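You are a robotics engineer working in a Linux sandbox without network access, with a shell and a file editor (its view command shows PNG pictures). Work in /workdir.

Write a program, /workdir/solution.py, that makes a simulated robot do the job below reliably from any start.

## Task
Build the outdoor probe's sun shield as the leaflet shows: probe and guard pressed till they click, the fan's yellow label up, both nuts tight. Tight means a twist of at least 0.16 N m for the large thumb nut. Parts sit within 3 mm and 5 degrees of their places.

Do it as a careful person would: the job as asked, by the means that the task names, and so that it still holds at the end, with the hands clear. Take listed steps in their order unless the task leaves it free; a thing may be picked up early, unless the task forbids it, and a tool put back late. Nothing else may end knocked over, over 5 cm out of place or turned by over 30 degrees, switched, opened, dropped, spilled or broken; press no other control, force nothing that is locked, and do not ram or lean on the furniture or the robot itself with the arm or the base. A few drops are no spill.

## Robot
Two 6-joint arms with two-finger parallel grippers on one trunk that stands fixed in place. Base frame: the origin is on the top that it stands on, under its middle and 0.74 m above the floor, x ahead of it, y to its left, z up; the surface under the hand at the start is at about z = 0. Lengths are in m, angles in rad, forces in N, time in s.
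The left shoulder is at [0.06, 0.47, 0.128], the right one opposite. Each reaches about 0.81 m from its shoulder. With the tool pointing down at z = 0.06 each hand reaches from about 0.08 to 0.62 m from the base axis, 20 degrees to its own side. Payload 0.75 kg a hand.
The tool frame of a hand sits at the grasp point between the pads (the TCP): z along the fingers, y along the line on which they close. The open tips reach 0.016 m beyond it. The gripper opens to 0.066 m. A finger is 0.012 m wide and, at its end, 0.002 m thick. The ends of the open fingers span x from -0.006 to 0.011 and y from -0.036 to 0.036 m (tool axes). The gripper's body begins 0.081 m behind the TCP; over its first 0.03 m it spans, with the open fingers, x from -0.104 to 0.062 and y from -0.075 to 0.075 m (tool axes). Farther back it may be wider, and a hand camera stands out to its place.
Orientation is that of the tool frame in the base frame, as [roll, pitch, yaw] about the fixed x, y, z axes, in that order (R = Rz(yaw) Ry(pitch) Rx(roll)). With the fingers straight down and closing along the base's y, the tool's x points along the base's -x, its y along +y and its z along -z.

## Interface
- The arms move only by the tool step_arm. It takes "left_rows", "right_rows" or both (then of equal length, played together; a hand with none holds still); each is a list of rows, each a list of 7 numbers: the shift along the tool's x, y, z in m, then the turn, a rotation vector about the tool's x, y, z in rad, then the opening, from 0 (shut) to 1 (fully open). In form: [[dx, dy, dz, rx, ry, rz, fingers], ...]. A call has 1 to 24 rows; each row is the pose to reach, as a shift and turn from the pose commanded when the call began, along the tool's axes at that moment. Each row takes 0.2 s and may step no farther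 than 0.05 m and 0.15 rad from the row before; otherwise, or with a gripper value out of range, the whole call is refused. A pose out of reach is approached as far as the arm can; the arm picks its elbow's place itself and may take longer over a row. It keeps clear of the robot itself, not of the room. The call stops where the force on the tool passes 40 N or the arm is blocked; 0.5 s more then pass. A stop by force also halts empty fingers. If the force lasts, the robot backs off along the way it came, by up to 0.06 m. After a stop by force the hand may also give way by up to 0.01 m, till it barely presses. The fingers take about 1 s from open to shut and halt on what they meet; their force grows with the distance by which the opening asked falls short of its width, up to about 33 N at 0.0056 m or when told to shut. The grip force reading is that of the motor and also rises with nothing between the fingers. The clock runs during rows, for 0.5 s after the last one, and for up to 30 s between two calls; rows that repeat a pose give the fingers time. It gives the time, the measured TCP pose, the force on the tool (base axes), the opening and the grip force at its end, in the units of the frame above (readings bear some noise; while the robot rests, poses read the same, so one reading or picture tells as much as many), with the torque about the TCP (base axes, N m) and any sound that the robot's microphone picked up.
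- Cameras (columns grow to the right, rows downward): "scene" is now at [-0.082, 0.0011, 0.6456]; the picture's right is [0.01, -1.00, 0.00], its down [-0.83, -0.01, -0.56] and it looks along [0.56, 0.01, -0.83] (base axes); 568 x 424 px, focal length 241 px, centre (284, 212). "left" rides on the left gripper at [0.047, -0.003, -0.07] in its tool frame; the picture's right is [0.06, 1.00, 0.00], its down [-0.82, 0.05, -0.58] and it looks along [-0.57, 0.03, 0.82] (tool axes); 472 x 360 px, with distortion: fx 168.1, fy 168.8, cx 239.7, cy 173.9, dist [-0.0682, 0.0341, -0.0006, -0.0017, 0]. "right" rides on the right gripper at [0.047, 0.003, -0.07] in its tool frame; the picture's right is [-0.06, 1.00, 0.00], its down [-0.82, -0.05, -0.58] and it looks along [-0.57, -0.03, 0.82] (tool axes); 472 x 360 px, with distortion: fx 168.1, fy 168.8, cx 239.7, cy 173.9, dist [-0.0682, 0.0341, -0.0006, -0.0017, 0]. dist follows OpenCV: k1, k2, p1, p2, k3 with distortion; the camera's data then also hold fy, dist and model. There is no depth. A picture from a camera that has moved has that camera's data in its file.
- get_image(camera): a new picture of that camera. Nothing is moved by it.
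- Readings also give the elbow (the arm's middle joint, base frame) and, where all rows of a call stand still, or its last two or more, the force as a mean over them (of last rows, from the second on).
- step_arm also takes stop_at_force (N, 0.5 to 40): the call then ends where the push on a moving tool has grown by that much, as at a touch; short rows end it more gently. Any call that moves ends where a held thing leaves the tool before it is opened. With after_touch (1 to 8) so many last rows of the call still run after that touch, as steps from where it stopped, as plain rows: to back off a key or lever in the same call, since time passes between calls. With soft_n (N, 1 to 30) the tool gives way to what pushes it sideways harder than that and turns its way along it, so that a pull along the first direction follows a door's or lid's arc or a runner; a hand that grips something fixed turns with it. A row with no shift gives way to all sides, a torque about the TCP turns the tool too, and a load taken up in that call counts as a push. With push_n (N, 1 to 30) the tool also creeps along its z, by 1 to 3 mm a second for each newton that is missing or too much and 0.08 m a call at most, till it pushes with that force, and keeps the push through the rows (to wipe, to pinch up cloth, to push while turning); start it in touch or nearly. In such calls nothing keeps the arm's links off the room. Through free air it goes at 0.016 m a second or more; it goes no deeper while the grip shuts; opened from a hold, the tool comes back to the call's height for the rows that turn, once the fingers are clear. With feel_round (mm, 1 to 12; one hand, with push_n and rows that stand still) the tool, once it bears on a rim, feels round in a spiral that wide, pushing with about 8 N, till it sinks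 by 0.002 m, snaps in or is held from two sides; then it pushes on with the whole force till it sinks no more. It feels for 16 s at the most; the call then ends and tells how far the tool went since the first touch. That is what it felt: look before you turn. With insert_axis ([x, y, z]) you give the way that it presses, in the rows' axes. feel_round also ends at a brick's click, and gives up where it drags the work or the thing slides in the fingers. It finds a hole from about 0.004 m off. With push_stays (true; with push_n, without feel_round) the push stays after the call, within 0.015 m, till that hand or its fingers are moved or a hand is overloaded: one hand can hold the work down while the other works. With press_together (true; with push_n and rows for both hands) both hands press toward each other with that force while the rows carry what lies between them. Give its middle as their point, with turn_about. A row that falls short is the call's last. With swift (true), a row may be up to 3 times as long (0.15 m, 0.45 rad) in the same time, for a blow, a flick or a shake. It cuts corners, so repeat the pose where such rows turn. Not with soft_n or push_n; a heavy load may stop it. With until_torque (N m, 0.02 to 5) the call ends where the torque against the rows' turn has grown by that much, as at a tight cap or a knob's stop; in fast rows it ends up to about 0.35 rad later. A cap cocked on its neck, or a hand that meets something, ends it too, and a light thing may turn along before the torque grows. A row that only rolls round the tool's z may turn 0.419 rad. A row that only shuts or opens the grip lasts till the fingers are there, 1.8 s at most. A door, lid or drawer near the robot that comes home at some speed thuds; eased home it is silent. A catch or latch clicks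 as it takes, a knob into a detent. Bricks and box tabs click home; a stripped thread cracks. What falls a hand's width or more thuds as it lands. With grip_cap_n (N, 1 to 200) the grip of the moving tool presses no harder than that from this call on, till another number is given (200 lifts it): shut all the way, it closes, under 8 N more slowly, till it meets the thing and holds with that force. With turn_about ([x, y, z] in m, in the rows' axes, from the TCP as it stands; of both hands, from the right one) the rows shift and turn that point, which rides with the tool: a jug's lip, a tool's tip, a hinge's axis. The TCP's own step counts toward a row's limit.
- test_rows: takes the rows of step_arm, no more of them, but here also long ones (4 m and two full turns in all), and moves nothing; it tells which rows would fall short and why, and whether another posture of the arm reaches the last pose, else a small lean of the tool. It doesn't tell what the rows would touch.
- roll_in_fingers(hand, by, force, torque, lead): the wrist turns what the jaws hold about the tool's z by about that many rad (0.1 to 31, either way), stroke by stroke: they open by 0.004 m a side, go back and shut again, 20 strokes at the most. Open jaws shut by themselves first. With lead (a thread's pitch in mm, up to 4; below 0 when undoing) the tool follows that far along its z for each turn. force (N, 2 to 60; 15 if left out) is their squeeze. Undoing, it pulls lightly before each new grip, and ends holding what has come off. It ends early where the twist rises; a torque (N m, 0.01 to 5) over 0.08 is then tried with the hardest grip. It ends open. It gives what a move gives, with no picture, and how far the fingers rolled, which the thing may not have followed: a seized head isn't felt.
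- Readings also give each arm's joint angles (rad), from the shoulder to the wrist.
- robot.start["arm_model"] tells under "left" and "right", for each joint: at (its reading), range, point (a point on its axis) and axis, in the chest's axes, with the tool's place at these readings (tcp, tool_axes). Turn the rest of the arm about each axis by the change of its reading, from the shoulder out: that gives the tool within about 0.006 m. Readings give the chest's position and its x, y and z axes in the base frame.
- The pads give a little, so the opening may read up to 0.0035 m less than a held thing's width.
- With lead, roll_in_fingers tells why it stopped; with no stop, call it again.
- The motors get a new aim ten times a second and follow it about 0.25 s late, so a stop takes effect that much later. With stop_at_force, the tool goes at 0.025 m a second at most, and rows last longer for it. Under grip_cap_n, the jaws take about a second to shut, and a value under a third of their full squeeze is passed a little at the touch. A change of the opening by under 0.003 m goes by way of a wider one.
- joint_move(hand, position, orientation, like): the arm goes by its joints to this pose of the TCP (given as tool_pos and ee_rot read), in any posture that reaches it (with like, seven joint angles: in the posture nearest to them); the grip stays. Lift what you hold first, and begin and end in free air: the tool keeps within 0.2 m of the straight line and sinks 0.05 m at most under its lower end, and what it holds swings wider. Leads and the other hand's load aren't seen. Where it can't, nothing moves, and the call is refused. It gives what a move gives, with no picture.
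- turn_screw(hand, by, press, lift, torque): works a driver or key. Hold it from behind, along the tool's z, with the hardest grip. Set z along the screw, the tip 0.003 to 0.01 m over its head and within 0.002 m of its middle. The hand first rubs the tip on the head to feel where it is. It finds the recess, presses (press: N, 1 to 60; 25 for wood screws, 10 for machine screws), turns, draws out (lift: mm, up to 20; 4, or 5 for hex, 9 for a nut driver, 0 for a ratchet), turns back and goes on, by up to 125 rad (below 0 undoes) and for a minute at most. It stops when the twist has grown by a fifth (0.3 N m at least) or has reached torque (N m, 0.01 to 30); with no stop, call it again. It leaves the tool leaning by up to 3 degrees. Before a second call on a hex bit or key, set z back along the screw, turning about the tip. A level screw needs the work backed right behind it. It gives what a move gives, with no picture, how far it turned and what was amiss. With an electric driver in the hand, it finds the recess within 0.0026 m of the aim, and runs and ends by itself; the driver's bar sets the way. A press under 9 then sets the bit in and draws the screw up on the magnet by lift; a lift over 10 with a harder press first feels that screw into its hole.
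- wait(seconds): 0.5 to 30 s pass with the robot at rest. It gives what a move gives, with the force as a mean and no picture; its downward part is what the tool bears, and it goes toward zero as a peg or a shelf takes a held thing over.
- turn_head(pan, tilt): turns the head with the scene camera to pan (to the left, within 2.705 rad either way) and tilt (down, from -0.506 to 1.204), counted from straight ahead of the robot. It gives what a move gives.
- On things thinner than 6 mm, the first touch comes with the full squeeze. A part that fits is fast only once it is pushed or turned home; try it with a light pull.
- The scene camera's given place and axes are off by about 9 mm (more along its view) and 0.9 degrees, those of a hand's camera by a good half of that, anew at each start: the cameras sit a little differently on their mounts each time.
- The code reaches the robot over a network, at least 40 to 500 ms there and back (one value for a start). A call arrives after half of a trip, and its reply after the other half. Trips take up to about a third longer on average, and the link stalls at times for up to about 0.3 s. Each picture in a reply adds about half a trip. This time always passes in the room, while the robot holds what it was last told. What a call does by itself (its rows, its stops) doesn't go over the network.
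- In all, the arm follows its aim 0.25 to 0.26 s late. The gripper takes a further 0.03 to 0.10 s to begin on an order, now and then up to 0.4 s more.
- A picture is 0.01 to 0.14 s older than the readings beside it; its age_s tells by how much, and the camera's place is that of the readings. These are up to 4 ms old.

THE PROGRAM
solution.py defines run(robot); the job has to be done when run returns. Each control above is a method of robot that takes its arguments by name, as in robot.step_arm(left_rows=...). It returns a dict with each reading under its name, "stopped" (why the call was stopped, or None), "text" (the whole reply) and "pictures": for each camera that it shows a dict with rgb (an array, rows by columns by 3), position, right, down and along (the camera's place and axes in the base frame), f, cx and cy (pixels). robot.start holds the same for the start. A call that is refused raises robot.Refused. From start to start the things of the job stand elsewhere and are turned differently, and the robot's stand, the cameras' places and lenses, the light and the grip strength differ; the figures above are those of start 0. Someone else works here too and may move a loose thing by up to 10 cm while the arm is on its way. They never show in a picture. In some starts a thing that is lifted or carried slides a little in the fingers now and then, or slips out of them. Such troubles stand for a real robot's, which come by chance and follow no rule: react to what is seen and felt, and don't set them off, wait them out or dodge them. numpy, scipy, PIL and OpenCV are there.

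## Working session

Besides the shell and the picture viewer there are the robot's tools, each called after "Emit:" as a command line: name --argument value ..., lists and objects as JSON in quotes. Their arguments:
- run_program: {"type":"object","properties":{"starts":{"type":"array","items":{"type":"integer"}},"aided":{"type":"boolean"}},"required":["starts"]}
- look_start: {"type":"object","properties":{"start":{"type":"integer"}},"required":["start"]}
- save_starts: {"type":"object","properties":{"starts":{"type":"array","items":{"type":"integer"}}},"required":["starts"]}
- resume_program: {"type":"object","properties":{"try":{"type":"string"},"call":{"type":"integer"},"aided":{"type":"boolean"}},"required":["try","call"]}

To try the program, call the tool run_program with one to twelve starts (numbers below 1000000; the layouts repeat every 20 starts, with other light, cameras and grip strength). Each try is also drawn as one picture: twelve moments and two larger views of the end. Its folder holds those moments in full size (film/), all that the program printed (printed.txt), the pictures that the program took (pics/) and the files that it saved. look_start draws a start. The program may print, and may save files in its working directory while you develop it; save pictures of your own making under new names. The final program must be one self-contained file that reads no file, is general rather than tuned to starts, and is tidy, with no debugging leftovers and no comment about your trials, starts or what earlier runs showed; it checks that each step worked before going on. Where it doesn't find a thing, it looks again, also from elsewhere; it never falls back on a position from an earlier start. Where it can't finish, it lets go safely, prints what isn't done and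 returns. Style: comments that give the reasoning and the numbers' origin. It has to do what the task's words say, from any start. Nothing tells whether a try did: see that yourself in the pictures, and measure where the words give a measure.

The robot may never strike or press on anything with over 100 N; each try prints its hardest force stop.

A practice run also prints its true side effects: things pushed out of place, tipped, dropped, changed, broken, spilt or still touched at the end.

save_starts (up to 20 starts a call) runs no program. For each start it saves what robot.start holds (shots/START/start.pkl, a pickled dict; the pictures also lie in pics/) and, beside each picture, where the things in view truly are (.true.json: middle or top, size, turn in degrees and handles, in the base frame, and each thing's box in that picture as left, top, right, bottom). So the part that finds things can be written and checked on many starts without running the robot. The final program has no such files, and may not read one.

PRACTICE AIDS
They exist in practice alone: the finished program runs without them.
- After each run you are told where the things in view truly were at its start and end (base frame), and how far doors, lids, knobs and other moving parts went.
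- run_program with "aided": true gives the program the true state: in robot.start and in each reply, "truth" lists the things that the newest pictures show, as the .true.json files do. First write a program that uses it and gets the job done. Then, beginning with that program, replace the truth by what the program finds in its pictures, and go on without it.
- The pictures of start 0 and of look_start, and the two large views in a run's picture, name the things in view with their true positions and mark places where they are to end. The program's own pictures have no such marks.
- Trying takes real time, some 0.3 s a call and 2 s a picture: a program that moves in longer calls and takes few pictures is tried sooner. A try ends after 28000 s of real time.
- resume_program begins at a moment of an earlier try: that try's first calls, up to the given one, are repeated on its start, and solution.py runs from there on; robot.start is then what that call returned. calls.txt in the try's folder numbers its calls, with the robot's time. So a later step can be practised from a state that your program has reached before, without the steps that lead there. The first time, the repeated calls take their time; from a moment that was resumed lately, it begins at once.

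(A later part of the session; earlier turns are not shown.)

```bash
cd /workdir; cat src/60* src/65*
```

```text
# ----------------------------------------------------------------------------
# Finding things in pictures
# ----------------------------------------------------------------------------

CELL = 2 * MM
TABLE = grid(np.arange(370) * CELL, np.arange(-280, 280) * CELL, [0]).reshape(370, 560, 3)  # all that is in reach


def tints(rgb):
    """Green over red and green over blue, as logarithms, so whatever the brightness.

    They are about (-0.2, 0.3) on the wood, (0.3, 0.2) on the boards, (0, 0) on white and grey
    things and (-0.3, 0.9) on brass, bronze and the fan's label.
    """
    logs = np.log(rgb + 8)
    return logs[..., 1] - logs[..., 0], logs[..., 1] - logs[..., 2]


def is_black(rgb):
    return rgb.max(-1) < 70


def is_golden(rgb):
    return tints(rgb)[1] > 0.55


def is_silvery(rgb):
    return (rgb[..., 2] > 90) & (abs(rgb[..., 0] - rgb[..., 2]) < 0.25 * rgb[..., 1]) & (tints(rgb)[0] < 0.15)


# A small part's telling colour, and where on the part to look for it.
COLOURS = {SHORT: (is_black, hoop(4 * MM, 10 * MM)), PROBE: (is_black, hoop(3.5 * MM, 14 * MM)),
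           GUARD: (is_golden, hoop(3 * MM, 14 * MM)), NUT: (is_golden, hoop(8 * MM, 12 * MM)),
           FAN: (is_golden, hoop(5 * MM, 20 * MM)), LONG: (is_silvery, hoop(4.8 * MM, 38 * MM))}


def nearest_views(views, point, count=4):
    seeing = [view for view in views if apply(inverse(view.place()), point)[2] > 0.04 and view.shows(view.project(point), 12)]
    return sorted(seeing, key=lambda view: length(view.place()[:3, 3] - point))[:count]


def likeness(views, shape, place, shifts=np.zeros((1, 3))):
    """For each shift of a thing, how well its outline shows, 0 to 1; near views count most."""
    total, weights = np.zeros(len(shifts)), 1e-9
    for view in views:
        camera = inverse(view.place())
        eye = inverse(camera @ place)[:3, 3]
        total += edge_score(view, camera @ place, shape(eye), shifts @ camera[:3, :3].T) / length(eye) ** 2
        weights += 1 / length(eye) ** 2
    return total / weights


def search(views, shape, places, half=0.0, step=MM):
    """The best likeness in a square round any of these poses, and the pose that has it."""
    shifts = grid(span(half, step), span(half, step), [0])
    scores = np.array([likeness(views, shape, place, shifts) for place in places])
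    which, where = np.unravel_index(np.argmax(scores), scores.shape)
    return scores.max(), shifted(places[which], shifts[where])


def settle(views, shape, guesses, spread, reaches=(3, 2, 1.5, 1.5)):
    """Fit a thing from each of these poses; gives the best share of its outline and that pose."""
    bodies = [Body(guess, spread) for guess in guesses]
    shares = [fit([sight(view, shape, body) for view in views], [body.change], reaches) for body in bodies]
    return max(shares), bodies[np.argmax(shares)].pose


def turned(place, period, step):
    """This pose turned about the vertical, in steps through one period."""
    return [pose(place[:3, 3], rot_z(yaw) @ place[:3, :3]) for yaw in np.arange(0, period or step, step)]


def find_discs(scene, shape, count, apart_from=()):
    """The places where a large round outline shows best in the picture of the whole table."""
    found = [search([scene], shape, [pose(middle)], 0.04, 2.5 * MM) for middle in TABLE[60::40, 20::40].reshape(-1, 3)]
    places = list(apart_from)
    for _, place in sorted(found, key=lambda option: -option[0]):
        if all(apart(place, other)[0] > 0.09 for other in places):
            places.append(place)
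    return places[len(apart_from):][:count]


def find_boards(scene):
    green = tints(sample(scene.rgb, scene.project(TABLE + UP * BOARD_FLOOR)))[0] > 0.15
    boards = []
    for contour in cv2.findContours(green.astype(np.uint8), cv2.RETR_EXTERNAL, cv2.CHAIN_APPROX_SIMPLE)[0]:
        middle, sides, angle = cv2.minAreaRect(TABLE[contour[:, 0, 1], contour[:, 0, 0], :2].astype(np.float32))
        if np.allclose(sides, 2 * BOARD_HALF, rtol=0.12):
            boards.append(upright(*middle, 0, angle * DEG))
    return boards


def find_open_table(scene):
    """The cells of the wood and the boards, with all that they enclose; the rest is furniture."""
    plan = sample(scene.rgb, scene.project(TABLE))
    green, yellow = tints(plan)
    plain = cv2.medianBlur((((green > 0.15) | (yellow - green > 0.3)) & ~is_black(plan)).astype(np.uint8), 7)
    labels, _ = ndimage.label(cv2.morphologyEx(plain, cv2.MORPH_OPEN, np.ones((5, 5))))
    return ndimage.binary_fill_holes(labels == np.argmax(np.bincount(labels[labels > 0])))


def furniture_round(open_table):
    """Points on the furniture that borders the open table.

    Straight ahead stands the leaflet, 0.27 m high and leaning back by 1 in 4. Nothing else is
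    higher than the basket, whose wall flares by 2 cm up to its rim at 0.086 m.
    """
    outside = cv2.morphologyEx((~open_table).astype(np.uint8), cv2.MORPH_OPEN, np.ones((9, 9))) > 0
    ahead = outside & (TABLE[..., 0] > 0.4) & (TABLE[..., 0] < 0.66) & (abs(TABLE[..., 1] - 0.1) < 0.35)
    away = ndimage.distance_transform_edt(~(outside & ~ahead)) * CELL
    edge = TABLE[ahead & ~ndimage.binary_erosion(ahead)][::4]
    return np.vstack([edge + (height / 4, 0, height) for height in np.arange(0, 0.28, 0.015)]
                     + [TABLE[abs(away - height / 4.3) < CELL / 2][::3] + UP * height for height in np.linspace(0.011, 0.086, 6)]
                     + [TABLE[::8, ::8][away[::8, ::8] < 0.015] + UP * 0.086])


def oddness(view, pixels):
    """How much the picture differs there from what surrounds it."""
    plain = cv2.medianBlur(view.rgb.astype(np.uint8), 31).astype(np.float32)
    odd = np.tanh(length(np.log((view.rgb + 10) / (plain + 10))))
    return cv2.GaussianBlur(np.sqrt(sample(odd, pixels)), (0, 0), 2)


def holeness(view, pixels):
    """How much it looks like a dark hole in a bright ring: a long spacer's sides mirror the table."""
    ring = (abs(length(grid(span(3, 1), span(3, 1))) - 4.8 * MM / CELL) < 0.5).reshape(7, 7).astype(np.uint8)
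    blue = sample(view.rgb[..., 2].copy(), pixels)
    return np.clip((cv2.erode(blue, ring) - blue) / 60, 0, 1)


def find_spots(views, allowed, measure, height, least, count):
    """The allowed cells where a measure, taken at this height and averaged over the views, peaks."""
    total, weights = 0.0, 1e-9
    for view in views:
        seen = apply(inverse(view.place()), TABLE + UP * height).astype(np.float32)
        pixels = view.pixels(seen)
        weight = view.shows(pixels) * (seen[..., 2] > 0.04) / (seen ** 2).sum(-1)
        total, weights = total + weight * measure(view, pixels), weights + weight
    plan = total / weights
    peaks = (plan == ndimage.maximum_filter(plan, 9)) & (plan > least) & allowed
    return TABLE[peaks][np.argsort(-plan[peaks])[:count]]


def guess_at(views, kind, place):
    """How much what stands near this place looks like a part of this kind, and its pose if so."""
    step = max(1.2 * MM, kind.radius / 10)
    score, place = search(views, kind.shape, turned(place, kind.period, 15 * DEG), max(5 * MM, 0.6 * kind.radius), step)
    has_colour, patch = COLOURS[kind]
    shares = [has_colour(sample(view.rgb, view.project(apply(place, patch)))).mean() for view in views]
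    return score + 0.3 * np.average(shares, weights=[apart(view.place(), place)[0] ** -2 for view in views]), place


def best_matches(views, places, kinds):
    """Give each of these kinds to the place that looks most like it. Real parts score 0.55 to 0.9."""
    guesses = []
    for place in places:
        for kind in set(kinds):
            near = nearest_views(views, apply(place, UP * kind.height), 3)
            if near:
                guesses.append((*guess_at(near, kind, place), kind))
    parts, missing = [], list(kinds)
    for score, place, kind in sorted(guesses, key=lambda guess: -guess[0]):
        if score > 0.48 and kind in missing and all(part.gap_to(place[:3, 3]) > kind.radius / 2 for part in parts):
            parts.append(Part(kind, place))
            missing.remove(kind)
    return parts


def find_small_parts(views, room, allowed, kinds):
    """The best matches for these kinds, and the spots where something else stands out."""
    odd = find_spots(views, allowed, oddness, 12 * MM, 0.55, 45)
    parts = best_matches(views, map(room.on_ground, odd), [kind for kind in kinds if kind is not LONG])
    for view in views:  # or their holes would pass for a long spacer's
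        for part in parts:
            view.hide(apply(inverse(view.place()), part.hull()))
    holes = find_spots(views, allowed, holeness, LONG.height + BOARD_FLOOR / 2, 0.2, 8)
    parts += best_matches(views, map(room.on_ground, holes), [kind for kind in kinds if kind is LONG])
    return parts, [spot for spot in odd if all(part.gap_to(spot) > 0.01 for part in parts)]


def name_plates(views, places, kinds):
    """The rings show a wide bore; of the other two, the roof has the lighter middle."""
    def wide_bore(place):
        return likeness(nearest_views(views, place[:3, 3]), lambda eye: circle(25 * MM, 14 * MM, 30, DULLER), place)[0]

    def lightness(place):
        return np.mean([sample(view.rgb, view.project(apply(place, hoop(8 * MM, 14 * MM))))[:, 2]
                        for view in nearest_views(views, place[:3, 3])])

    rings = kinds.count(RING)
    places = sorted(places, key=wide_bore, reverse=True)
    places[rings:] = sorted(places[rings:], key=lightness)
    return [Part(kind, search(nearest_views(views, place[:3, 3]), kind.shape, turned(place, np.pi, 3 * DEG))[1])
            for kind, place in zip(sorted(kinds, key=PLATES.index), places)]


# ----------------------------------------------------------------------------
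# Looking round: what is where, and how the arms' readings err
# ----------------------------------------------------------------------------

# Where the hands look from (fingertips' x and y, heading, lean): above the rods' height, so that
# between them they see the whole table within reach, nearly every place from two sides or more.
LOOKOUTS = {"left": [(0.27, 0.29, 80, 10), (0.37, 0.40, 5, 12), (0.31, 0.27, -60, 15), (0.46, 0.16, -15, 20),
                     (0.44, 0.02, -80, 20), (0.29, 0.04, -50, 20), (0.20, 0.06, -110, 15), (0.22, 0.19, -175, 12)],
            "right": [(0.30, -0.22, -75, 10), (0.37, -0.29, 10, 12), (0.50, -0.29, -5, 25), (0.56, -0.22, 25, 30),
                      (0.42, -0.10, 35, 22), (0.31, -0.13, 75, 20), (0.19, -0.14, 120, 15), (0.23, -0.26, 175, 12)]}


class Surveyor:
    def __init__(self, robot):
        self.robot = robot
        self.arms = self.left, self.right = Arm(robot, "left"), Arm(robot, "right")
        self.room = Room()
        self.head = None  # the scene camera's pose
        self.open_table = None
        self.calibrated = False

    def park(self, arm):
        """Straight ahead of its own shoulder, an arm is out of the other's way and out of sight."""
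        rest = pose(SHOULDER[arm.side] + (0.28, 0, 0.11), hand_rotation(0))
        if apart(arm.goal, rest)[0] > 0.04:
            self.room.travel(arm, rest)

    def go(self, arm, goal):
        self.park(self.right if arm is self.left else self.left)
        self.room.travel(arm, goal)

    def look_from_head(self):
        for arm in self.arms:
            self.park(arm)
        if self.head is None:
            self.robot.turn_head(pan=0.0, tilt=1.1)  # the whole table is then in the picture
        picture = self.robot.get_image(camera="scene")["pictures"]["scene"]
        if self.head is None:
            axes = np.c_[picture["right"], picture["down"], picture["along"]]
            self.head = Body(pose(picture["position"], rot_exp(rot_log(axes))), [0.012] * 3 + [0.9 * DEG] * 3)
        return View(picture, lambda: self.head.pose, [self.head.change])

    def look_round(self, arm, aside):
        views = []
        for x, y, heading, lean in LOOKOUTS[arm.side]:
            arm.fingers = WIDEST
            self.go(arm, pinching((x, y, ROD_TOP + 0.03), heading * DEG + aside, lean * DEG))
            views.append(arm.look())
            if len(views) == 6 and not self.calibrated:  # here the fingers stand against the light room
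                arm.grip(0.02, rest=2)
                arm.measure_mount([views[-1], arm.look()])
        for view in views:
            arm.hide_fingers(view)
        return views

    def fit_landmarks(self, scene, views, landmarks):
        """Give the poses of (shape, rough pose) pairs; the first time, also learn the arms' errors.

        The scene camera puts things up to 3 cm off and a wrist may be 7 degrees off, which makes
        some 25 pixels in the near views. These come first, the farther ones once all is close.
        """
        def sightings(within):
            return [sight(view, shape, body) for (shape, _), body in zip(landmarks, bodies) for view in views + [scene]
                    if view is scene or apart(view.place(), body.pose)[0] < within]

        bodies = [Body(place, [0.03, 0.03, 1e-5, 1e-5, 1e-5, 0.05 if shape is board_shape else 1e-4])
                  for shape, place in landmarks]
        unknowns = [body.change for body in bodies]
        if self.calibrated:
            fit(sightings(0.5), unknowns, (8, 5, 3, 2))
        else:
            unknowns += [self.head.change] + [arm.errors for arm in self.arms]
            fit(sightings(0.45), unknowns, (28, 24, 20, 16, 12, 8, 5))
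            fit(sightings(0.6), unknowns, (8, 6, 4, 3))
            unknowns += [arm.mount.change for arm in self.arms] + [view.unknowns[-1] for view in views]
            share = fit(sightings(0.6) + self.left.of_fingers + self.right.of_fingers, unknowns, (3, 2, 1.5))
            for arm in self.arms:
                arm.goal = arm.pose_at(arm.wanted)
            if share < 0.6:
                raise Setback("the pictures do not agree with each other")
            self.calibrated = True
        return [upright(*body.pose[:2, 3], body.guess[2, 3], yaw_of(body.pose)) for body in bodies]

    def make_out(self, scene, views, kinds):
        """Fill the room with the boards, the stack, the furniture and the loose parts of these kinds."""
        room, stack = self.room, self.room.stack or Stack(np.eye(4))
        plate_kinds = [kind for kind in kinds if kind in PLATES]
        room.boards = room.boards or find_boards(scene)
        foot = find_discs(scene, stack.rims, 1)
        plates = [room.on_ground(place[:3, 3]) for place in find_discs(scene, plate_rim, len(plate_kinds), foot)]
        foot, *places = self.fit_landmarks(scene, views, [(stack.rims, foot[0])] + [(plate_rim, place) for place in plates]
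                                           + [(board_shape, board) for board in room.boards])
        plates, room.boards = places[:len(plates)], places[len(plates):]
        turns = turned(upright(*foot[:3, 3], yaw_of(stack.pose) - np.pi / 2), np.pi, 2 * DEG)
        stack.pose = search(nearest_views(views, foot[:3, 3] + UP * 0.06), stack.shape, turns)[1]
        room.stack, room.loose = stack, name_plates(views + [scene], plates, plate_kinds)

        if self.open_table is None:  # later the stack hides too much of it
            self.open_table = find_open_table(scene)
        allowed = ndimage.binary_erosion(self.open_table, iterations=3)
        allowed &= (TABLE[..., 0] > 0.23) | (abs(TABLE[..., 1]) < 0.37)  # not the arms' own black bases
        room.open_spots = TABLE[::5, ::5][allowed[::5, ::5]]
        for thing in room.loose + [stack]:
            allowed &= length((TABLE - thing.position)[..., :2]) > FOOT.radius
        small, others = find_small_parts(views, room, allowed, [kind for kind in kinds if kind not in PLATES])
        room.loose += small
        # What else stands out within a board is a peg or a cup of the board's own.
        room.furniture = np.vstack([furniture_round(self.open_table)] + [hoop(7 * MM, 15 * MM, spot[:2]) for spot in others
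                                                                    if room.inside_rim(spot) > 0.015])

    def survey(self, kinds):
        """Find all that is still to be fitted; while something is missing, look again, turned aside."""
        for aside in (0.0, 0.4, -0.4):
            scene = self.look_from_head()
            self.make_out(scene, self.look_round(self.right, aside) + self.look_round(self.left, aside), kinds)
            if len(self.room.loose) == len(kinds):
                break
        self.room.surveyed = True
```

```bash
cd /workdir; cat src/70* src/80*
```

```text
# ----------------------------------------------------------------------------
# Taking parts up and setting them down
# ----------------------------------------------------------------------------

PLAY = 11 * MM  # how much wider than a part the fingers come down round it
HOVER = 22 * MM  # how far above a part's top they stop for a look
FIXED = 1e-4  # the spread of an angle that is known
ANY_LEAN = np.array([30, 20, 40, 10, 0, 50]) * DEG


def column(T, lowest, highest):
    """Poses straight above this one, about a centimetre apart."""
    return [shifted(T, UP * height) for height in np.linspace(lowest, highest, 2 + int((highest - lowest) / 0.012))]


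def ways_to_hold(hold, place, period):
    """The tool's poses that bring a held part to this place, however it is turned there."""
    return [turn @ inverse(hold) for turn in turned(place, 2 * np.pi, period or 15 * DEG)]


class Grasp:
    """Fingertips round the point `grip` of a part; the hand is turned from the part's yaw and leans."""

    def __init__(self, part, grip, turn, lean):
        self.part, self.grip, self.turn, self.lean = part, grip, turn, lean

    @property
    def pose(self):
        place = self.part.pose
        return pinching(apply(place, self.grip), yaw_of(place) + self.turn, self.lean)

    def hold_from(self, tool):
        """The part's pose in the tool's axes, once the jaws have centred it and squared it up."""
        hold = inverse(tool) @ self.part.pose
        turn = rot_exp(np.cross(hold[:3, 2], unit(hold[:3, 2] * (1, 0, 1)))) @ hold[:3, :3]
        return pose(apply(hold, self.grip) * (1, 0, 1) - turn @ self.grip, turn)

    def doubt(self):
        """What counts against it: a grip near the top, and having failed from about this side."""
        alike = sum(abs(wrap(self.turn - other.turn, np.pi)) < 20 * DEG for other in self.part.failed)
        return 2 * (self.grip[2] - self.part.kind.grips[0, 2]) + 0.02 * alike


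class Handler(Surveyor):
    def carry(self, arm, goal):
        self.go(arm, goal)
        self.check_load(arm)

    def check_load(self, arm):
        if arm.opening < 0.6 * arm.load.kind.width:
            kind, arm.load, self.room.surveyed = arm.load.kind, None, False
            raise Setback(f"the {kind.name} has slipped out of the fingers")

    def best_grasp(self, arm, part, leans, suits=lambda hold: True):
        """The roomiest grasp whose hold suits what is to come, or None."""
        kind, points, options = part.kind, self.room.obstacles(but=part), []
        for rank, lean in enumerate(leans):
            for grip in kind.grips:
                for turn in np.arange(0, 2 * np.pi, kind.square_on or 15 * DEG):
                    grasp = Grasp(part, grip, turn, lean)
                    ease = self.room.ease(arm, points, column(grasp.pose, 0, kind.height + HOVER - grip[2]), kind.width + PLAY)
                    if ease is not None:
                        options.append((ease - 3 * MM * rank - grasp.doubt(), grasp))
        unsuited = set()
        for _, grasp in sorted(options, key=lambda option: -option[0]):
            sort_of_hold = grasp.lean, *grasp.grip, kind.period and grasp.turn
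            if sort_of_hold not in unsuited and suits(grasp.hold_from(grasp.pose)):
                return grasp
            unsuited.add(sort_of_hold)
        return None

    def locate(self, part, view):
        """Measure a loose part from close by; someone may have moved it meanwhile."""
        kind, place = part.kind, part.pose
        guesses, spread = [place], [3 * MM, 3 * MM, 0.4 * MM, FIXED, FIXED, 0.1 if kind.period else FIXED]
        if kind is NUT and abs(self.room.inside_rim(part.position)) < kind.radius + 4 * MM:
            # With one side on a board's rim, a nut leans by some 20 degrees.
            level = upright(*self.room.on_ground(part.position)[:3, 3], yaw_of(place))
            guesses += [level @ pose(3 * MM * UP, rot_exp(20 * DEG * axis)) for axis in unit(hoop(3 * MM, 0))]
            spread[2:5] = 2 * MM, 0.15, 0.15
        share, place = settle([view], kind.shape, [search([view], kind.shape, [guess], 8 * MM)[1] for guess in guesses], spread)
        if share < 0.5:
            self.room.surveyed = False
            raise Setback(f"the {kind.name} is not where it was")
        part.pose = place

    def take(self, arm, grasp):
        part, kind = grasp.part, grasp.part.kind
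        part.failed.append(grasp)  # till it has worked
        hover, points = arm.raised(grasp.pose, part.position[2] + kind.height + HOVER), self.room.obstacles(but=part)
        # Wide open, as far as there is room, the fingers hide least.
        arm.fingers = max(np.linspace(WIDEST, kind.width + PLAY, 5),
                          key=lambda opening: min(self.room.gaps(points, column(hover, 0, 0.13), opening)[0], 8 * MM))
        self.go(arm, hover)
        self.locate(part, arm.look())
        arm.fingers = kind.width + PLAY
        if arm.sink_to(grasp.pose) or length(arm.miss(grasp.pose)) < 2 * MM:
            arm.grip(0)
        if not -4 * MM < arm.opening - kind.width < 2 * MM:  # the pads give by up to 3.5 mm
            self.let_go(arm, kind.width + PLAY, kind.height + 0.01)
            raise Setback(f"the fingers do not get hold of the {kind.name}")
        arm.load, arm.hold, part.failed = part, grasp.hold_from(arm.pose), []
        self.room.loose.remove(part)

    def measure_hold(self, arm, view):
        """See how the load sits in the fingers, then hide it in the view. Gives the share that showed."""
        kind = arm.load.kind
        # What slides in the fingers stays between them, goes mostly up or down, and swings about their tips.
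        plumb = pose(PINCH, rot_y(np.arctan2(-arm.goal[2, 0], -arm.goal[2, 2])))
        swing = Body(np.eye(4), [0.6 * MM, 0.5 * MM, 2 * MM, 0.05 if kind in PLATES else 0.02, 0.08, 0.04])
        hold = inverse(plumb) @ arm.hold
        share = fit([Sighting(view, kind.shape, lambda: inverse(arm.mount.pose) @ plumb @ swing.pose @ hold, [swing.change])],
                    [swing.change])
        arm.hold = plumb @ swing.pose @ hold
        view.hide(Part(kind, inverse(arm.mount.pose) @ arm.hold).hull())
        return share

    def let_go(self, arm, opening, away):
        """Open, and draw the fingers straight up, slowly at first."""
        arm.load = None
        arm.grip(opening)
        clear = shifted(arm.goal, UP * 0.012)
        arm.play(arm.line(arm.goal, clear, 4 * MM) + arm.line(clear, arm.raised(shifted(arm.goal, UP * away)), 0.015))

    def free_spots(self, kind):
        """Level places with room round them, from which the left hand can take such a part."""
        room, points = self.room, self.room.obstacles()
        spots = np.array([spot for spot in room.open_spots if abs(room.inside_rim(spot)) > kind.radius + 0.012])
        gaps = KDTree(points[:, :2]).query(spots[:, :2])[0] - kind.radius
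        stretch = sum(np.maximum(length((spots - shoulder)[:, :2]) - 0.5, 0) for shoulder in SHOULDER.values())
        tried, places = [], []
        for k in np.argsort(0.15 * stretch - np.minimum(gaps, 0.045)):
            if gaps[k] > 0.012 and len(tried) < 12 and all(length(spots[k] - spot) > 0.04 for spot in tried):
                tried.append(spots[k])
                places += [place for place in turned(room.on_ground(spots[k]), kind.square_on, 15 * DEG)
                           if self.best_grasp(self.left, Part(kind, place), kind.leans[:1])]
        return places

    def best_way_down(self, arm, kind, hold, places):
        """The tool's pose that stands a part so held on the first of these places that it can."""
        points = self.room.obstacles()
        for place in places:
            goals = ways_to_hold(hold, place, kind.square_on)
            eases = [self.room.ease(arm, points, column(goal, 0, 0.04), kind.width + PLAY) or 0 for goal in goals]
            if max(eases) > 0.025:
                return goals[np.argmax(eases)]
        return None

    def set_down(self, arm, places):
        part, kind = arm.load, arm.load.kind
        goal = self.best_way_down(arm, kind, arm.hold, places)
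        if goal is None:
            raise Setback(f"there is no room to set the {kind.name} down")
        place = goal @ arm.hold
        self.carry(arm, shifted(goal, UP * 0.025))
        self.measure_hold(arm, arm.look())
        arm.sink_to(place @ inverse(arm.hold), arm.hold[:3, 3], 0.4 * MM)
        self.check_load(arm)
        standing = arm.pose @ arm.hold
        self.let_go(arm, kind.width + PLAY, kind.height + 0.01)
        part.pose = upright(*standing[:2, 3], place[2, 3], yaw_of(standing))
        self.room.loose.append(part)


# ----------------------------------------------------------------------------
# Putting the parts on
# ----------------------------------------------------------------------------

THREAD_START = ROD_TOP - 6 * MM  # a nut drops this far down a rod before its thread takes
# Where a part does not go on at once, these offsets (mm, away from the shoulder and across) are tried.
NUDGES = ((-0.4, 0, 0), (-1.4, 0, 0), (0.6, 0, 0), (-0.4, 1.2, 0), (-0.4, -1.2, 0))


class Builder(Handler):
    def seat_of(self, kind, rod):
        """A part's place in the foot's axes, and how far above that it first meets what guides it."""
        level = THREAD_START if kind is NUT else self.room.stack.levels[rod]
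        if kind is PROBE:
            return upright(0, 0, SOCKET_TOP - 5.5 * MM), 5.5 * MM
        if kind is GUARD:
            return upright(0, 0, SOCKET_TOP + 19 * MM), 18.5 * MM
        if kind is FAN:
            return upright(0, 0, level), 10 * MM
        if kind in PLATES:
            return upright(0, 0, level + PLATE_THICKNESS - PLATE_TOP), ROD_TOP - level
        return upright(*RODS[rod], level), ROD_TOP - level

    def best_way_on(self, kind, rod, hold):
        """The seat, turned as suits the left hand best, and how far above it that has to let go."""
        stack, points, options = self.room.stack, self.room.obstacles(), []
        seat, entry = self.seat_of(kind, rod)
        for short in np.arange(0, 21, 5) * MM if kind in (RING, SHORT, LONG) else [0]:
            for goal in ways_to_hold(hold, stack.pose @ seat, kind.period):
                ease = self.room.ease(self.left, points, column(goal, short, entry + 15 * MM), kind.width + 6 * MM)
                if ease is not None:
                    options.append((ease - short / 3, inverse(stack.pose) @ goal @ hold, short))
        return max(options, key=lambda option: option[0])[1:] if options else None

    def measure_stack(self, view):
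        """Gives whether the stack shows within a centimetre of where it was."""
        stack = self.room.stack
        turns = [stack.pose @ upright(0, 0, 0, yaw) for yaw in span(12 * DEG, 2 * DEG)]
        share, place = settle([view], stack.shape, [stack.pose, search([view], stack.shape, turns, 0.01)[1]],
                              [2 * MM, 2 * MM, 0.1 * MM, FIXED, FIXED, 0.04], (5, 3, 2, 1.5))
        if share > 0.4:
            stack.pose = upright(*place[:2, 3], stack.position[2], yaw_of(place))
        return share > 0.4

    def look_at_stack(self, aside=0.0):
        """From above the rods' tops and square to their line, both stand clear between the fingers."""
        arm, stack = self.left, self.room.stack
        bearing = arm.bearing(stack.position)
        heading = bearing + wrap(yaw_of(stack.pose) + np.pi / 2 - bearing, np.pi) + aside
        arm.fingers = WIDEST
        self.go(arm, arm.raised(pinching(stack.position + rot_z(heading) @ (-0.015, 0, 0), heading, 12 * DEG), ROD_TOP + 0.03))
        view = arm.look()
        self.measure_stack(view)
        return view

    def fetch(self, kind, rod):
        """End with such a part in the left hand; one that it cannot take well is first moved."""
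        parts = sorted((part for part in self.room.loose if part.kind is kind),
                       key=lambda part: length(part.position - SHOULDER["left"]) + len(part.failed))
        for _ in range(2):
            for part in parts:
                grasp = self.best_grasp(self.left, part, kind.leans, lambda hold: self.best_way_on(kind, rod, hold))
                if grasp:
                    return self.take(self.left, grasp)
            self.move_nearer(kind, parts)
        raise Setback(f"the left hand cannot take the {kind.name}")

    def move_nearer(self, kind, parts):
        places = self.free_spots(kind)
        for part in parts:
            for arm in sorted(self.arms, key=lambda arm: length(part.position - SHOULDER[arm.side])):
                grasp = self.best_grasp(arm, part, kind.leans if kind is RING else ANY_LEAN,
                                        lambda hold: self.best_way_down(arm, kind, hold, places) is not None)
                if grasp:
                    self.take(arm, grasp)
                    return self.set_down(arm, places)
        self.room.surveyed = False
        raise Setback(f"no {kind.name} is found that a hand can take")

    def guide_offset(self, view, kind, rod):
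        """How far the tip that a part has to go over shows from where the stack as a whole puts it."""
        stack = self.room.stack
        if kind is GUARD:  # the probe's plug has some play in its socket
            plug = pose(-5.5 * MM * UP)
            _, socket = settle([view], lambda eye: moved(seated_probe_shape(eye - plug[:3, 3]), plug),
                               [shifted(stack.pose, UP * SOCKET_TOP)], [0.4 * MM, 0.4 * MM, 0.3 * MM, 0.05, 0.05, FIXED],
                               (5, 3, 2, 1.5))
            return (apply(socket @ plug, UP * PROBE.height) - stack.position) * (1, 1, 0)
        if kind in (SHORT, LONG, NUT):
            share, place = settle([view], lambda eye: rod_shape(eye, RODS[rod], max(stack.levels[rod] + 2 * MM, ROD_TOP - 0.021)),
                              [stack.pose], [MM, MM, 0.3 * MM, FIXED, FIXED, FIXED], (2.5, 2, 1.5))
            return (place[:3, 3] - stack.position) * (1, 1, 0) * (share > 0.65)
        return np.zeros(3)

    def start_on(self, kind, rod):
        """Bring the held part a few millimetres onto its guide. Gives its seat and where to let go."""
        arm, stack = self.left, self.room.stack
        entry = self.seat_of(kind, rod)[1]
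        for nudge in NUDGES:
            way = self.best_way_on(kind, rod, arm.hold)
            if way is None:
                break
            seat, short = way
            self.carry(arm, arm.raised(shifted(stack.pose @ seat @ inverse(arm.hold), UP * (entry + HOVER + (kind is NUT) * 0.018))))
            view = arm.look()
            if self.measure_hold(arm, view) < 0.4:
                break
            if kind not in PLATES:  # a plate hides the stack
                self.measure_stack(view)
            offset = self.guide_offset(view, kind, rod) + rot_z(arm.bearing(stack.position)) @ nudge * MM
            goal, point = shifted(stack.pose @ seat @ inverse(arm.hold), offset + UP * entry), arm.hold[:3, 3]
            arm.sink_to(shifted(goal, 2 * MM * UP), point)
            arm.sink_to(shifted(goal, -5 * MM * UP), point, 2 * MM, steer=0)
            self.check_load(arm)
            miss = arm.miss(goal, point)  # the probe meets its catch early
            if "snap" in arm.heard or miss[2] < (-0.8 if kind is PROBE else -2.5) * MM and length(miss[:2]) < 3 * MM:
                return seat, short
            arm.trim[2] = 0
            arm.rise(0.02)
        raise Setback(f"the {kind.name} does not go on")

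    def click_home(self, goal, point):
        arm = self.left
        if "snap" not in arm.heard:
            arm.sink_to(shifted(goal, 3 * MM * UP), point, 1.5 * MM, steer=0)
        for newtons in (6, 9, 12, 16, 20, 25):
            if "snap" not in arm.heard:
                arm.press(newtons, point)
        arm.press(0)
        return "snap" in arm.heard

    def lower_home(self, goal, point):
        """A hole may catch where a rod's thread ends, 13 mm down; past that the way is smooth."""
        arm = self.left
        past_thread = arm.miss(goal, point)[2] - 14 * MM
        for height, within in [(past_thread, 2.5 * MM)] * int(past_thread > 0.01) + [(0, MM)]:
            if arm.miss(goal, point)[2] > height + 0.02:
                arm.slide(shifted(goal, UP * (height + 8 * MM)), 6 * MM)
            for wiggles in range(5):
                if wiggles:
                    arm.wiggle(point)
                arm.sink_to(shifted(goal, UP * height), point, within, steer=0)
                if arm.miss(goal, point)[2] < height + (6 if arm.load.kind is FAN else 2.5) * MM:
                    break
            else:
                return False
        return True

    def put_on(self, kind, rod):
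        arm, stack = self.left, self.room.stack
        arm.heard = ""
        seat, short = self.start_on(kind, rod)
        goal, point = shifted(stack.pose @ seat @ inverse(arm.hold), UP * short), arm.hold[:3, 3]
        if not (self.click_home if kind in (PROBE, GUARD) else self.lower_home)(goal, point):
            arm.rise(self.seat_of(kind, rod)[1] - short - arm.miss(goal, point)[2] + 0.02, 4 * MM)
            raise Setback(f"the {kind.name} does not go home")
        if kind is ROOF:  # it comes to rest just where the threads end
            arm.wiggle(point)
        self.let_go(arm, kind.width + 6 * MM, max(ROD_TOP + 0.02 - apply(arm.pose, PINCH)[2], 0.02))
        stack.add(Part(kind, seat), rod)

    def sits_well(self, view, part):
        stack = self.room.stack
        def shape(eye):
            edges = (seated_probe_shape if part.kind is PROBE else part.kind.shape)(eye)
            for rod in apply(inverse(part.pose), np.c_[RODS, (ROD_TOP, ROD_TOP)]):
                edges = clear_of(edges, eye, 4 * MM, -1, rod[2], rod[:2])
            return edges
        tilt = 0.05 if part.kind.period or part.kind in (PROBE, GUARD) else 0.01
        share, place = settle([view], shape, [stack.pose @ part.pose], [0.5 * MM, 0.5 * MM, 2 * MM, tilt, tilt, 0.02], (5, 3, 2, 1.5))
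        return share > 0.45 and abs(place[2, 3] - stack.position[2] - part.position[2]) < 3 * MM and tilt_of(place) < 5 * DEG

    def check_seat(self):
        stack = self.room.stack
        return any(self.sits_well(self.look_at_stack(aside), stack.fitted[-1]) for aside in (0.0, 0.5, -0.5))
```

```bash
cd /workdir; cat src/85* src/90*; cat dev/x_trace.py dev/x_util.py dev/rec.py dev/ed.py dev/lib.py
```

```text
# ----------------------------------------------------------------------------
# Tightening the nuts
# ----------------------------------------------------------------------------

PITCH = 1 * MM  # a nut sinks by 6 mm in six turns
STROKE = 2.85  # the wrist rolls from minus this to plus this, just inside its range
# A nut is held near the axis that the wrist rolls about, yet away from the fingertips' back edge.
NUT_PINCH = np.array([1.3, 0.0, 14.0]) * MM
TIGHT = 0.28  # N m at the wrist: 0.16 are asked, and friction blurs the measure by up to 0.07


class Tightener(Builder):
    def at_nut(self, nut, work):
        """Put the open fingers round a nut, the wrist wound back; do this work, and take them away."""
        arm, stack, view = self.left, self.room.stack, self.look_at_stack()
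        share, place = settle([view], nut_shape, [stack.pose @ nut.pose], [MM, MM, 0.5 * MM, FIXED, FIXED, FIXED])
        if share < 0.5:
            self.room.surveyed = False
            raise Setback("a thumb nut is not seen on its rod")
        point = apply(place, 8.5 * MM * UP)  # high on the knurl, as the hand goes down with the nut
        for lean in np.arange(6) * DEG:  # straight from above, unless the arm is too short for that
            turn = hand_rotation(arm.bearing(point), lean) @ rot_z(-STROKE)
            goal = pose(point - turn @ NUT_PINCH, turn)
            if arm.spare_reach(goal) > 0.025:
                break
        arm.fingers = NUT.width + PLAY
        self.go(arm, arm.raised(shifted(goal, UP * 0.018)))
        done = (arm.sink_to(goal, NUT_PINCH) or length(arm.miss(goal, NUT_PINCH)) < 2 * MM) and work(nut)
        self.let_go(arm, NUT.width + PLAY, 0.025)
        return done

    def run_down(self, nut):
        """Spin the nut in long strokes; gives whether it has begun to turn harder.

        If it creeps off the middle of the fingers, it pulls the hand aside: then look again.
        """
        arm, seat = self.left, self.room.stack.seat_of_nuts
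        for stroke in range(8):
            if stroke:
                arm.grip(NUT.width + PLAY, rest=2)
                arm.roll(-STROKE)
            arm.grip(0, rest=2)
            start = arm.joints[5]
            free = arm.roll(STROKE, until_torque=0.12)
            nut.pose[2, 3] = max(seat, nut.position[2] - PITCH * (arm.joints[5] - start) / (2 * np.pi))
            if not free:
                return True
            if length(arm.miss(arm.goal, NUT_PINCH)[:2]) > 3.5 * MM or arm.opening < NUT.width - 4 * MM:
                break
        return False

    def pull_tight(self, nut):
        """Turn the nut on in small steps; gives whether it came tight within a sixth of a turn.

        The torque reading wanders by 0.1 N m, so the twist is taken from how much more the wrist
        lags behind its aim than it does with open fingers. Bearing down keeps the foot from turning.
        """
        arm = self.left
        arm.roll(arm.told[5] + 0.15, 0.05)
        free_lag, last, twists = arm.told[5] - arm.joints[5], arm.told[5] + 1.0, [0.0]
        arm.grip(0)
        arm.press(6, NUT_PINCH)
        while np.mean(twists[-2:]) < TIGHT and arm.told[5] < last:
            arm.roll(arm.told[5] + (0.1 if twists[-1] < 0.6 * TIGHT else 0.04), 0.05)
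            twists.append(STIFFNESS[5] * (arm.told[5] - arm.joints[5] - free_lag))
        arm.press(0)
        return np.mean(twists[-2:]) >= TIGHT

    def tighten(self, nut):
        seat = self.room.stack.seat_of_nuts
        down = nut.position[2] <= seat
        for _ in range(10):
            if (down or self.at_nut(nut, self.run_down)) and self.at_nut(nut, self.pull_tight):
                nut.pose[2, 3] = seat
                return
            down = False
        raise Setback("a thumb nut does not come tight")


# ----------------------------------------------------------------------------
# The job
# ----------------------------------------------------------------------------

# The leaflet's order: what goes on, and on which rod.
STEPS = ([(PROBE, 0), (GUARD, 0)] + 3 * [(RING, 0), (SHORT, 0), (SHORT, 1)]
         + [(DECK, 0), (FAN, 0), (LONG, 0), (LONG, 1), (ROOF, 0), (NUT, 0), (NUT, 1)])
ATTEMPTS = 6  # at any one step


class Job(Tightener):
    def __init__(self, robot):
        super().__init__(robot)
        self.todo = list(STEPS)

    def step(self):
        kind, rod = self.todo[0]
        if not self.room.surveyed:
            self.survey([kind for kind, _ in self.todo])
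            self.look_at_stack()
        self.fetch(kind, rod)
        self.put_on(kind, rod)
        self.check_seat()
        self.todo.pop(0)
        if kind is NUT:
            self.tighten(self.room.stack.fitted[-1])

    def free_hands(self):
        for arm in self.arms:
            if arm.load:
                self.check_load(arm)
                self.set_down(arm, self.free_spots(arm.load.kind))

    def persist(self, action):
        for _ in range(ATTEMPTS):
            try:
                self.free_hands()
                return action()
            except Setback as setback:
                print("Setback:", setback)
        raise Setback("too many setbacks")

    def build(self):
        while self.todo:
            self.persist(self.step)
        self.tighten(self.room.stack.fitted[-2])
        self.look_at_stack()
        for arm in self.arms:
            self.park(arm)


def run(robot):
    Job(robot).build()

# ---- development trace: wraps the program, changes nothing in it ----
_T=open('trace.txt','w')
def tr(*a,nl=False): _T.write(('\n' if nl else ' ')+' '.join(map(str,a))); _T.flush()
def _wrap(owner,name):
    def deco(f):
        old=owner[name] if isinstance(owner,dict) else getattr(owner,name)
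        def new(*a,**k): return f(old,*a,**k)
        if isinstance(owner,dict): owner[name]=new
        else: setattr(owner,name,new)
    return deco
@_wrap(globals(),'settle')
def _(old,views,shape,guesses,*a,**k):
    s,p=old(views,shape,guesses,*a,**k); c=sys._getframe(2).f_code.co_name; d=(p-guesses[0])[:3,3]*1e3
    tr({'locate':'loc','measure_stack':'stk','guide_offset':'tip','sits_well':'sit'}.get(c,c)+'%.0f'%(100*s)+(fmt(d,0) if length(d)>1.5 else '')+('t%.0f'%(tilt_of(p)/DEG) if tilt_of(p)>1.5*DEG else '')); return s,p
@_wrap(Handler,'measure_hold')
def _(old,b,arm,view):
    h=arm.hold; s=old(b,arm,view); d=(arm.hold-h)[:3,3]*1e3; t=apart(h,arm.hold)[1]/DEG
    tr('hold%.0f'%(100*s)+(fmt(d,0) if length(d)>1.5 else '')+('t%.0f'%t if t>3 else '')); return s
@_wrap(Arm,'look')
def _(old,a):
    a.robot.note(sys._getframe(2).f_code.co_name,kind=a.load and NAME[a.load.kind],hold=a.hold,stack=JOB.room.stack and JOB.room.stack.pose,left=len(JOB.todo)); return old(a)
@_wrap(Arm,'sink_to')
def _(old,a,goal,point=PINCH,*x,**k):
    ok=old(a,goal,point,*x,**k); m=rot_z(-a.bearing(goal[:3,3]))@a.miss(goal,point)*1e3
    tr(('v' if ok else 'BLOCK F%.0f'%a.force[2])+(fmt(m) if not ok or length(m[:2])>1.2 or m[2]<-2.5 else '')); return ok
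@_wrap(Arm,'wiggle')
def _(old,a,p): z=apply(a.pose,p)[2]; old(a,p); tr('wig%.1f'%((apply(a.pose,p)[2]-z)*1e3))
@_wrap(Arm,'press')
def _(old,a,n,*x): old(a,n,*x); tr('p%d'%n)
@_wrap(Arm,'anchor')
def _(old,a): T=a.pose; old(a); tr('anc%.0f'%(apart(T,a.pose)[0]*1e3)+'!'*a.adrift)
@_wrap(Arm,'roll')
def _(old,a,q,*x,**k):
    g=a.goal; ok=old(a,q,*x,**k)
    if q>-2.84: tr(('S%.0f'%(length(a.miss(g,PINCH*UP)[:2])*1e3)+('' if ok else '@%.1f'%a.joints[5])) if k else 'r%.0f/%.0f'%((a.told-a.joints)[5]*1e3,100*a.reply['left_ft_torque'][2]))
    return ok
@_wrap(Arm,'note')
def _(old,a,o):
    old(a,o); e=extra(o)
    if o.get('stopped') or 'heard' in e: tr('<#%d %s>'%(a.robot.n,'tq' if 'the torque' in e and 'heard' not in e else re.sub(r'stops so far.*?\| |\(the readings.*','',e)[:110]))
    if 'stops so far: 2' in e and 'passed its limit' in e: raise RuntimeError('dev abort')
@_wrap(Handler,'take')
def _(old,b,a,g): tr('[%s%.0f#%d'%(a.side[0].upper(),g.lean/DEG,b.robot.n)); old(b,a,g); tr('o%.1f]'%(a.opening*1e3))
@_wrap(Handler,'set_down')
def _(old,b,*x): tr('down'); old(b,*x)
@_wrap(Surveyor,'make_out')
def _(old,b,s,v,k):
    old(b,s,v,k); tr('SURVEY#%d %d/%d'%(b.robot.n,len(b.room.loose),len(k)))
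    b.nsurvey=getattr(b,'nsurvey',0)+(len(b.room.loose)<len(k))
    if b.nsurvey>1: raise RuntimeError('dev abort')
    for a in b.arms: a.of_fingers=[]; b.robot.note('cal',side=a.side,errors=a.errors.value,mount=a.mount.change.value)
def truly(b,p):
    s=b.room.stack; c=apply(s.pose@p.pose,(0,0,p.kind.height/2)); t=near(b.robot,NAME[p.kind],c); f=near(b.robot,'shield foot',c)
    if t and f: tr('TRUE'+rel(t,c+(f['centre']-s.position)*(1,1,0))+('y%.0f'%(wrap((t['yaw']-f['yaw'])*DEG,p.kind.period)/DEG) if p.kind.period else ''))
@_wrap(Builder,'check_seat')
def _(old,b): tr('|#%d'%b.robot.n); ok=old(b); tr('ok' if ok else 'NOTSEATED'); truly(b,b.room.stack.fitted[-1]); return ok
@_wrap(Tightener,'at_nut')
def _(old,b,nut,w):
    tr('   ',w.__name__,'#%d'%b.robot.n,nl=True); r=old(b,nut,w); tr(r)
    if b.robot.truth: b.left.look(); truly(b,nut)
    return r
@_wrap(Job,'step')
def _(old,b):
    checkpoint(b,len(STEPS)-len(b.todo)); tr(len(STEPS)-len(b.todo),b.todo[0][0].name[:9],'#%d'%b.robot.n,nl=True); old(b)
_say=print
def print(*a): tr('**',*a,'**'); _say(*a)
def run(robot):
    global JOB
    JOB,_=restore(robot)
    if JOB is None: JOB=Job(robot)
    JOB.build(); print('sim %.0f s, %d calls'%(JOB.left.reply['time_s'],robot.n))

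import pickle,glob,os,re,sys
NAME={SHORT:'short spacer',LONG:'long spacer',PROBE:'long probe',GUARD:'sintered probe guard',NUT:'large thumb nut',RING:'louvre ring',DECK:'fan deck',ROOF:'shield roof',FAN:'small fan',FOOT:'shield foot'}
KIND={v:k for k,v in NAME.items()}
def fmt(v,d=1): return '('+' '.join('%.*f'%(d,x) for x in np.ravel(v))+')'
def extra(o): return ' | '.join(l for l in o['text'].split('\n') if not re.match('left_|right_|chest|head|time|left joints allow|right joints allow',l))
def near(robot,name,p):
    c=[t for t in robot.truth or [] if t['name']==name]
    return min(c,key=lambda t:length(np.subtract(t['centre'],p))) if c else None
def rel(t,p): return 'none' if t is None else fmt((np.subtract(t['centre'],p))*1e3)+'T%d'%t['tilt']
class _P(pickle.Pickler):
    def persistent_id(s,o):
        if isinstance(o,Kind): return 'K'+NAME[o]
        if type(o).__name__=='_Rec': return 'R'
        if isinstance(o,View): return 'V'
        if isinstance(o,type) and globals().get(o.__name__) is o and o is not Rotation: return 'C'+o.__name__
def checkpoint(b,tag):
    r=b.robot; o=r.wait(seconds=0.5)
    with open('ck_%.1f_%.4f_%d_%s.pkl'%(o['time_s'],o['left_tool_pos'][0],r.n,tag),'wb') as f: _P(f).dump((b,tag))
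def restore(robot):
    o=robot.start
    if o['time_s']==0: return None,None
    class U(pickle.Unpickler):
        def persistent_load(s,p): return robot if p=='R' else None if p=='V' else KIND[p[1:]] if p[0]=='K' else globals()[p[1:]]
    c=min(sorted(glob.glob('/workdir/runs/*/ck_*.pkl'))[::-1],key=lambda f:abs(float(f.split('ck_')[1].split('_')[0])-o['time_s'])+1000*abs(float(f.split('ck_')[1].split('_')[1])-o['left_tool_pos'][0]))
    print('restored',c[14:],o['time_s'],o['left_tool_pos'][0]); b,tag=U(open(c,'rb')).load()
    for a in (b.left,b.right): robot.note('cal',side=a.side,errors=a.errors.value,mount=a.mount.change.value)
    return b,tag


# ---- development recorder ----
import pickle as _pk, time as _tm, traceback as _tb
np.set_printoptions(precision=4, suppress=True, linewidth=200)
class _Rec:
    def __init__(s, robot):
        s._r = robot; s.start = robot.start; s.Refused = robot.Refused; s.n = 0; s.truth = robot.start.get('truth')
        s._f = open('log.pkl', 'wb'); s._put('start', {}, robot.start)
    def _put(s, name, kw, o):
        o = dict(o); o['pictures'] = {k: {**v, 'rgb': cv2.imencode('.png', v['rgb'])[1]} for k, v in o.get('pictures', {}).items()}
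        _pk.dump((name, kw, o), s._f); s._f.flush()
    def note(s, tag, **kw): _pk.dump(('note', dict(kw, tag=tag), {}), s._f); s._f.flush()
    def __getattr__(s, name):
        f = getattr(s._r, name)
        def call(**kw):
            o = f(**kw); s.n += 1; s._put(name, kw, o); s.truth = o.get('truth', s.truth); return o
        return call
_run = run
def run(robot):
    global REC
    REC = _Rec(robot); t = _tm.time()
    try: _run(REC)
    except Exception as e: print('CRASH', repr(e), [(f.name, f.lineno) for f in _tb.extract_tb(e.__traceback__)[1:]])
    finally: print('real %.0f s cpu %.0f s' % (_tm.time() - t, _tm.process_time()))
import glob
def _p(p): return p if '/' in p else glob.glob('/workdir/src/%s_*.py'%p)[0]
def sub(p,a,b):
    p=_p(p); s=open(p).read(); assert a in s,(p,a); open(p,'w').write(s.replace(a,b))
def cut(p,a,b,new):
    p=_p(p); s=open(p).read(); i=s.index(a); j=s.index(b,i) if b else len(s); open(p,'w').write(s[:i]+new+s[j:])
import sys,pickle,glob,os,time; sys.path.insert(0,'/workdir/dev'); import lg
for f in sorted(glob.glob('/workdir/src/*.py')): exec(compile(open(f).read(),f,'exec'))
np.set_printoptions(precision=1,suppress=True,linewidth=220,formatter={'float':lambda x:'%5.1f'%x})
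def fmt(v,d=1): return '('+' '.join('%.*f'%(d,x) for x in np.ravel(v))+')'
def views(run):
    """hand views of a logged run, placed with the calibration noted in it"""
    L=lg.load(run)
    class R: start=L[0][2]
    A={s:Arm(R,s) for s in MOUNT}; V=[]; note={}; n=0
    for name,kw,o in L[1:]:
        if name=='note':
            if kw['tag']=='cal': A[kw['side']].errors.value=kw['errors'].copy(); A[kw['side']].mount.change.value=kw['mount'].copy()
            else: note=kw
            continue
        n+=1
        if 'left_tool_pos' in o:
            for a in A.values(): a.note(o)
        if name=='get_image' and kw['camera'] in A:
            a=A[kw['camera']]; v=a.view_of(o['pictures'][a.side]); v.arm=a; v.note=note; v.tag=note.get('tag'); v.truth=o.get('truth'); v.n=n; v.run=run; v.tool=a.pose; V.append(v); note={}
    return V
def tile(ims,cols,out='/workdir/v/a.png'):
    h=max(i.shape[0] for i in ims); w=max(i.shape[1] for i in ims); M=np.zeros((-(-len(ims)//cols)*h,cols*w,3),np.uint8)
    for k,i in enumerate(ims): M[k//cols*h:k//cols*h+i.shape[0],k%cols*w:k%cols*w+i.shape[1]]=i
    cv2.imwrite(out,M)
def crop(v,c,half,s,pts=(),label='',gamma=.7,rot=True):
    hx,hy=(half,half) if np.isscalar(half) else half
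    d=-1 if rot else 1; Mx=np.array([[d*s,0,s*hx-d*s*c[0]],[0,d*s,s*hy-d*s*c[1]]],float)
    im=cv2.warpAffine((255*(v.rgb[...,::-1]/255)**gamma).astype(np.uint8),Mx,(int(2*hx*s),int(2*hy*s)),flags=cv2.INTER_CUBIC)
    for P,col in zip(pts,[(0,0,255),(0,255,0),(255,0,0),(255,0,255)]*9):
        for p in np.reshape(P,(-1,2)):
            if np.all(abs(p)<5000): cv2.circle(im,tuple(np.round(Mx@np.r_[p,1]*8).astype(int).tolist()),8,col,-1,cv2.LINE_AA,3)
    cv2.putText(im,label,(2,11),0,.4,(0,0,255),1); return im
exec(open('/workdir/dev/x_util.py').read())
def load_ck(pat):
    class U(pickle.Unpickler):
        def persistent_load(s,p): return None if p in 'RV' else KIND[p[1:]] if p[0]=='K' else globals()[p[1:]]
    return U(open(sorted(glob.glob('/workdir/runs/'+pat))[-1],'rb')).load()[0]
```

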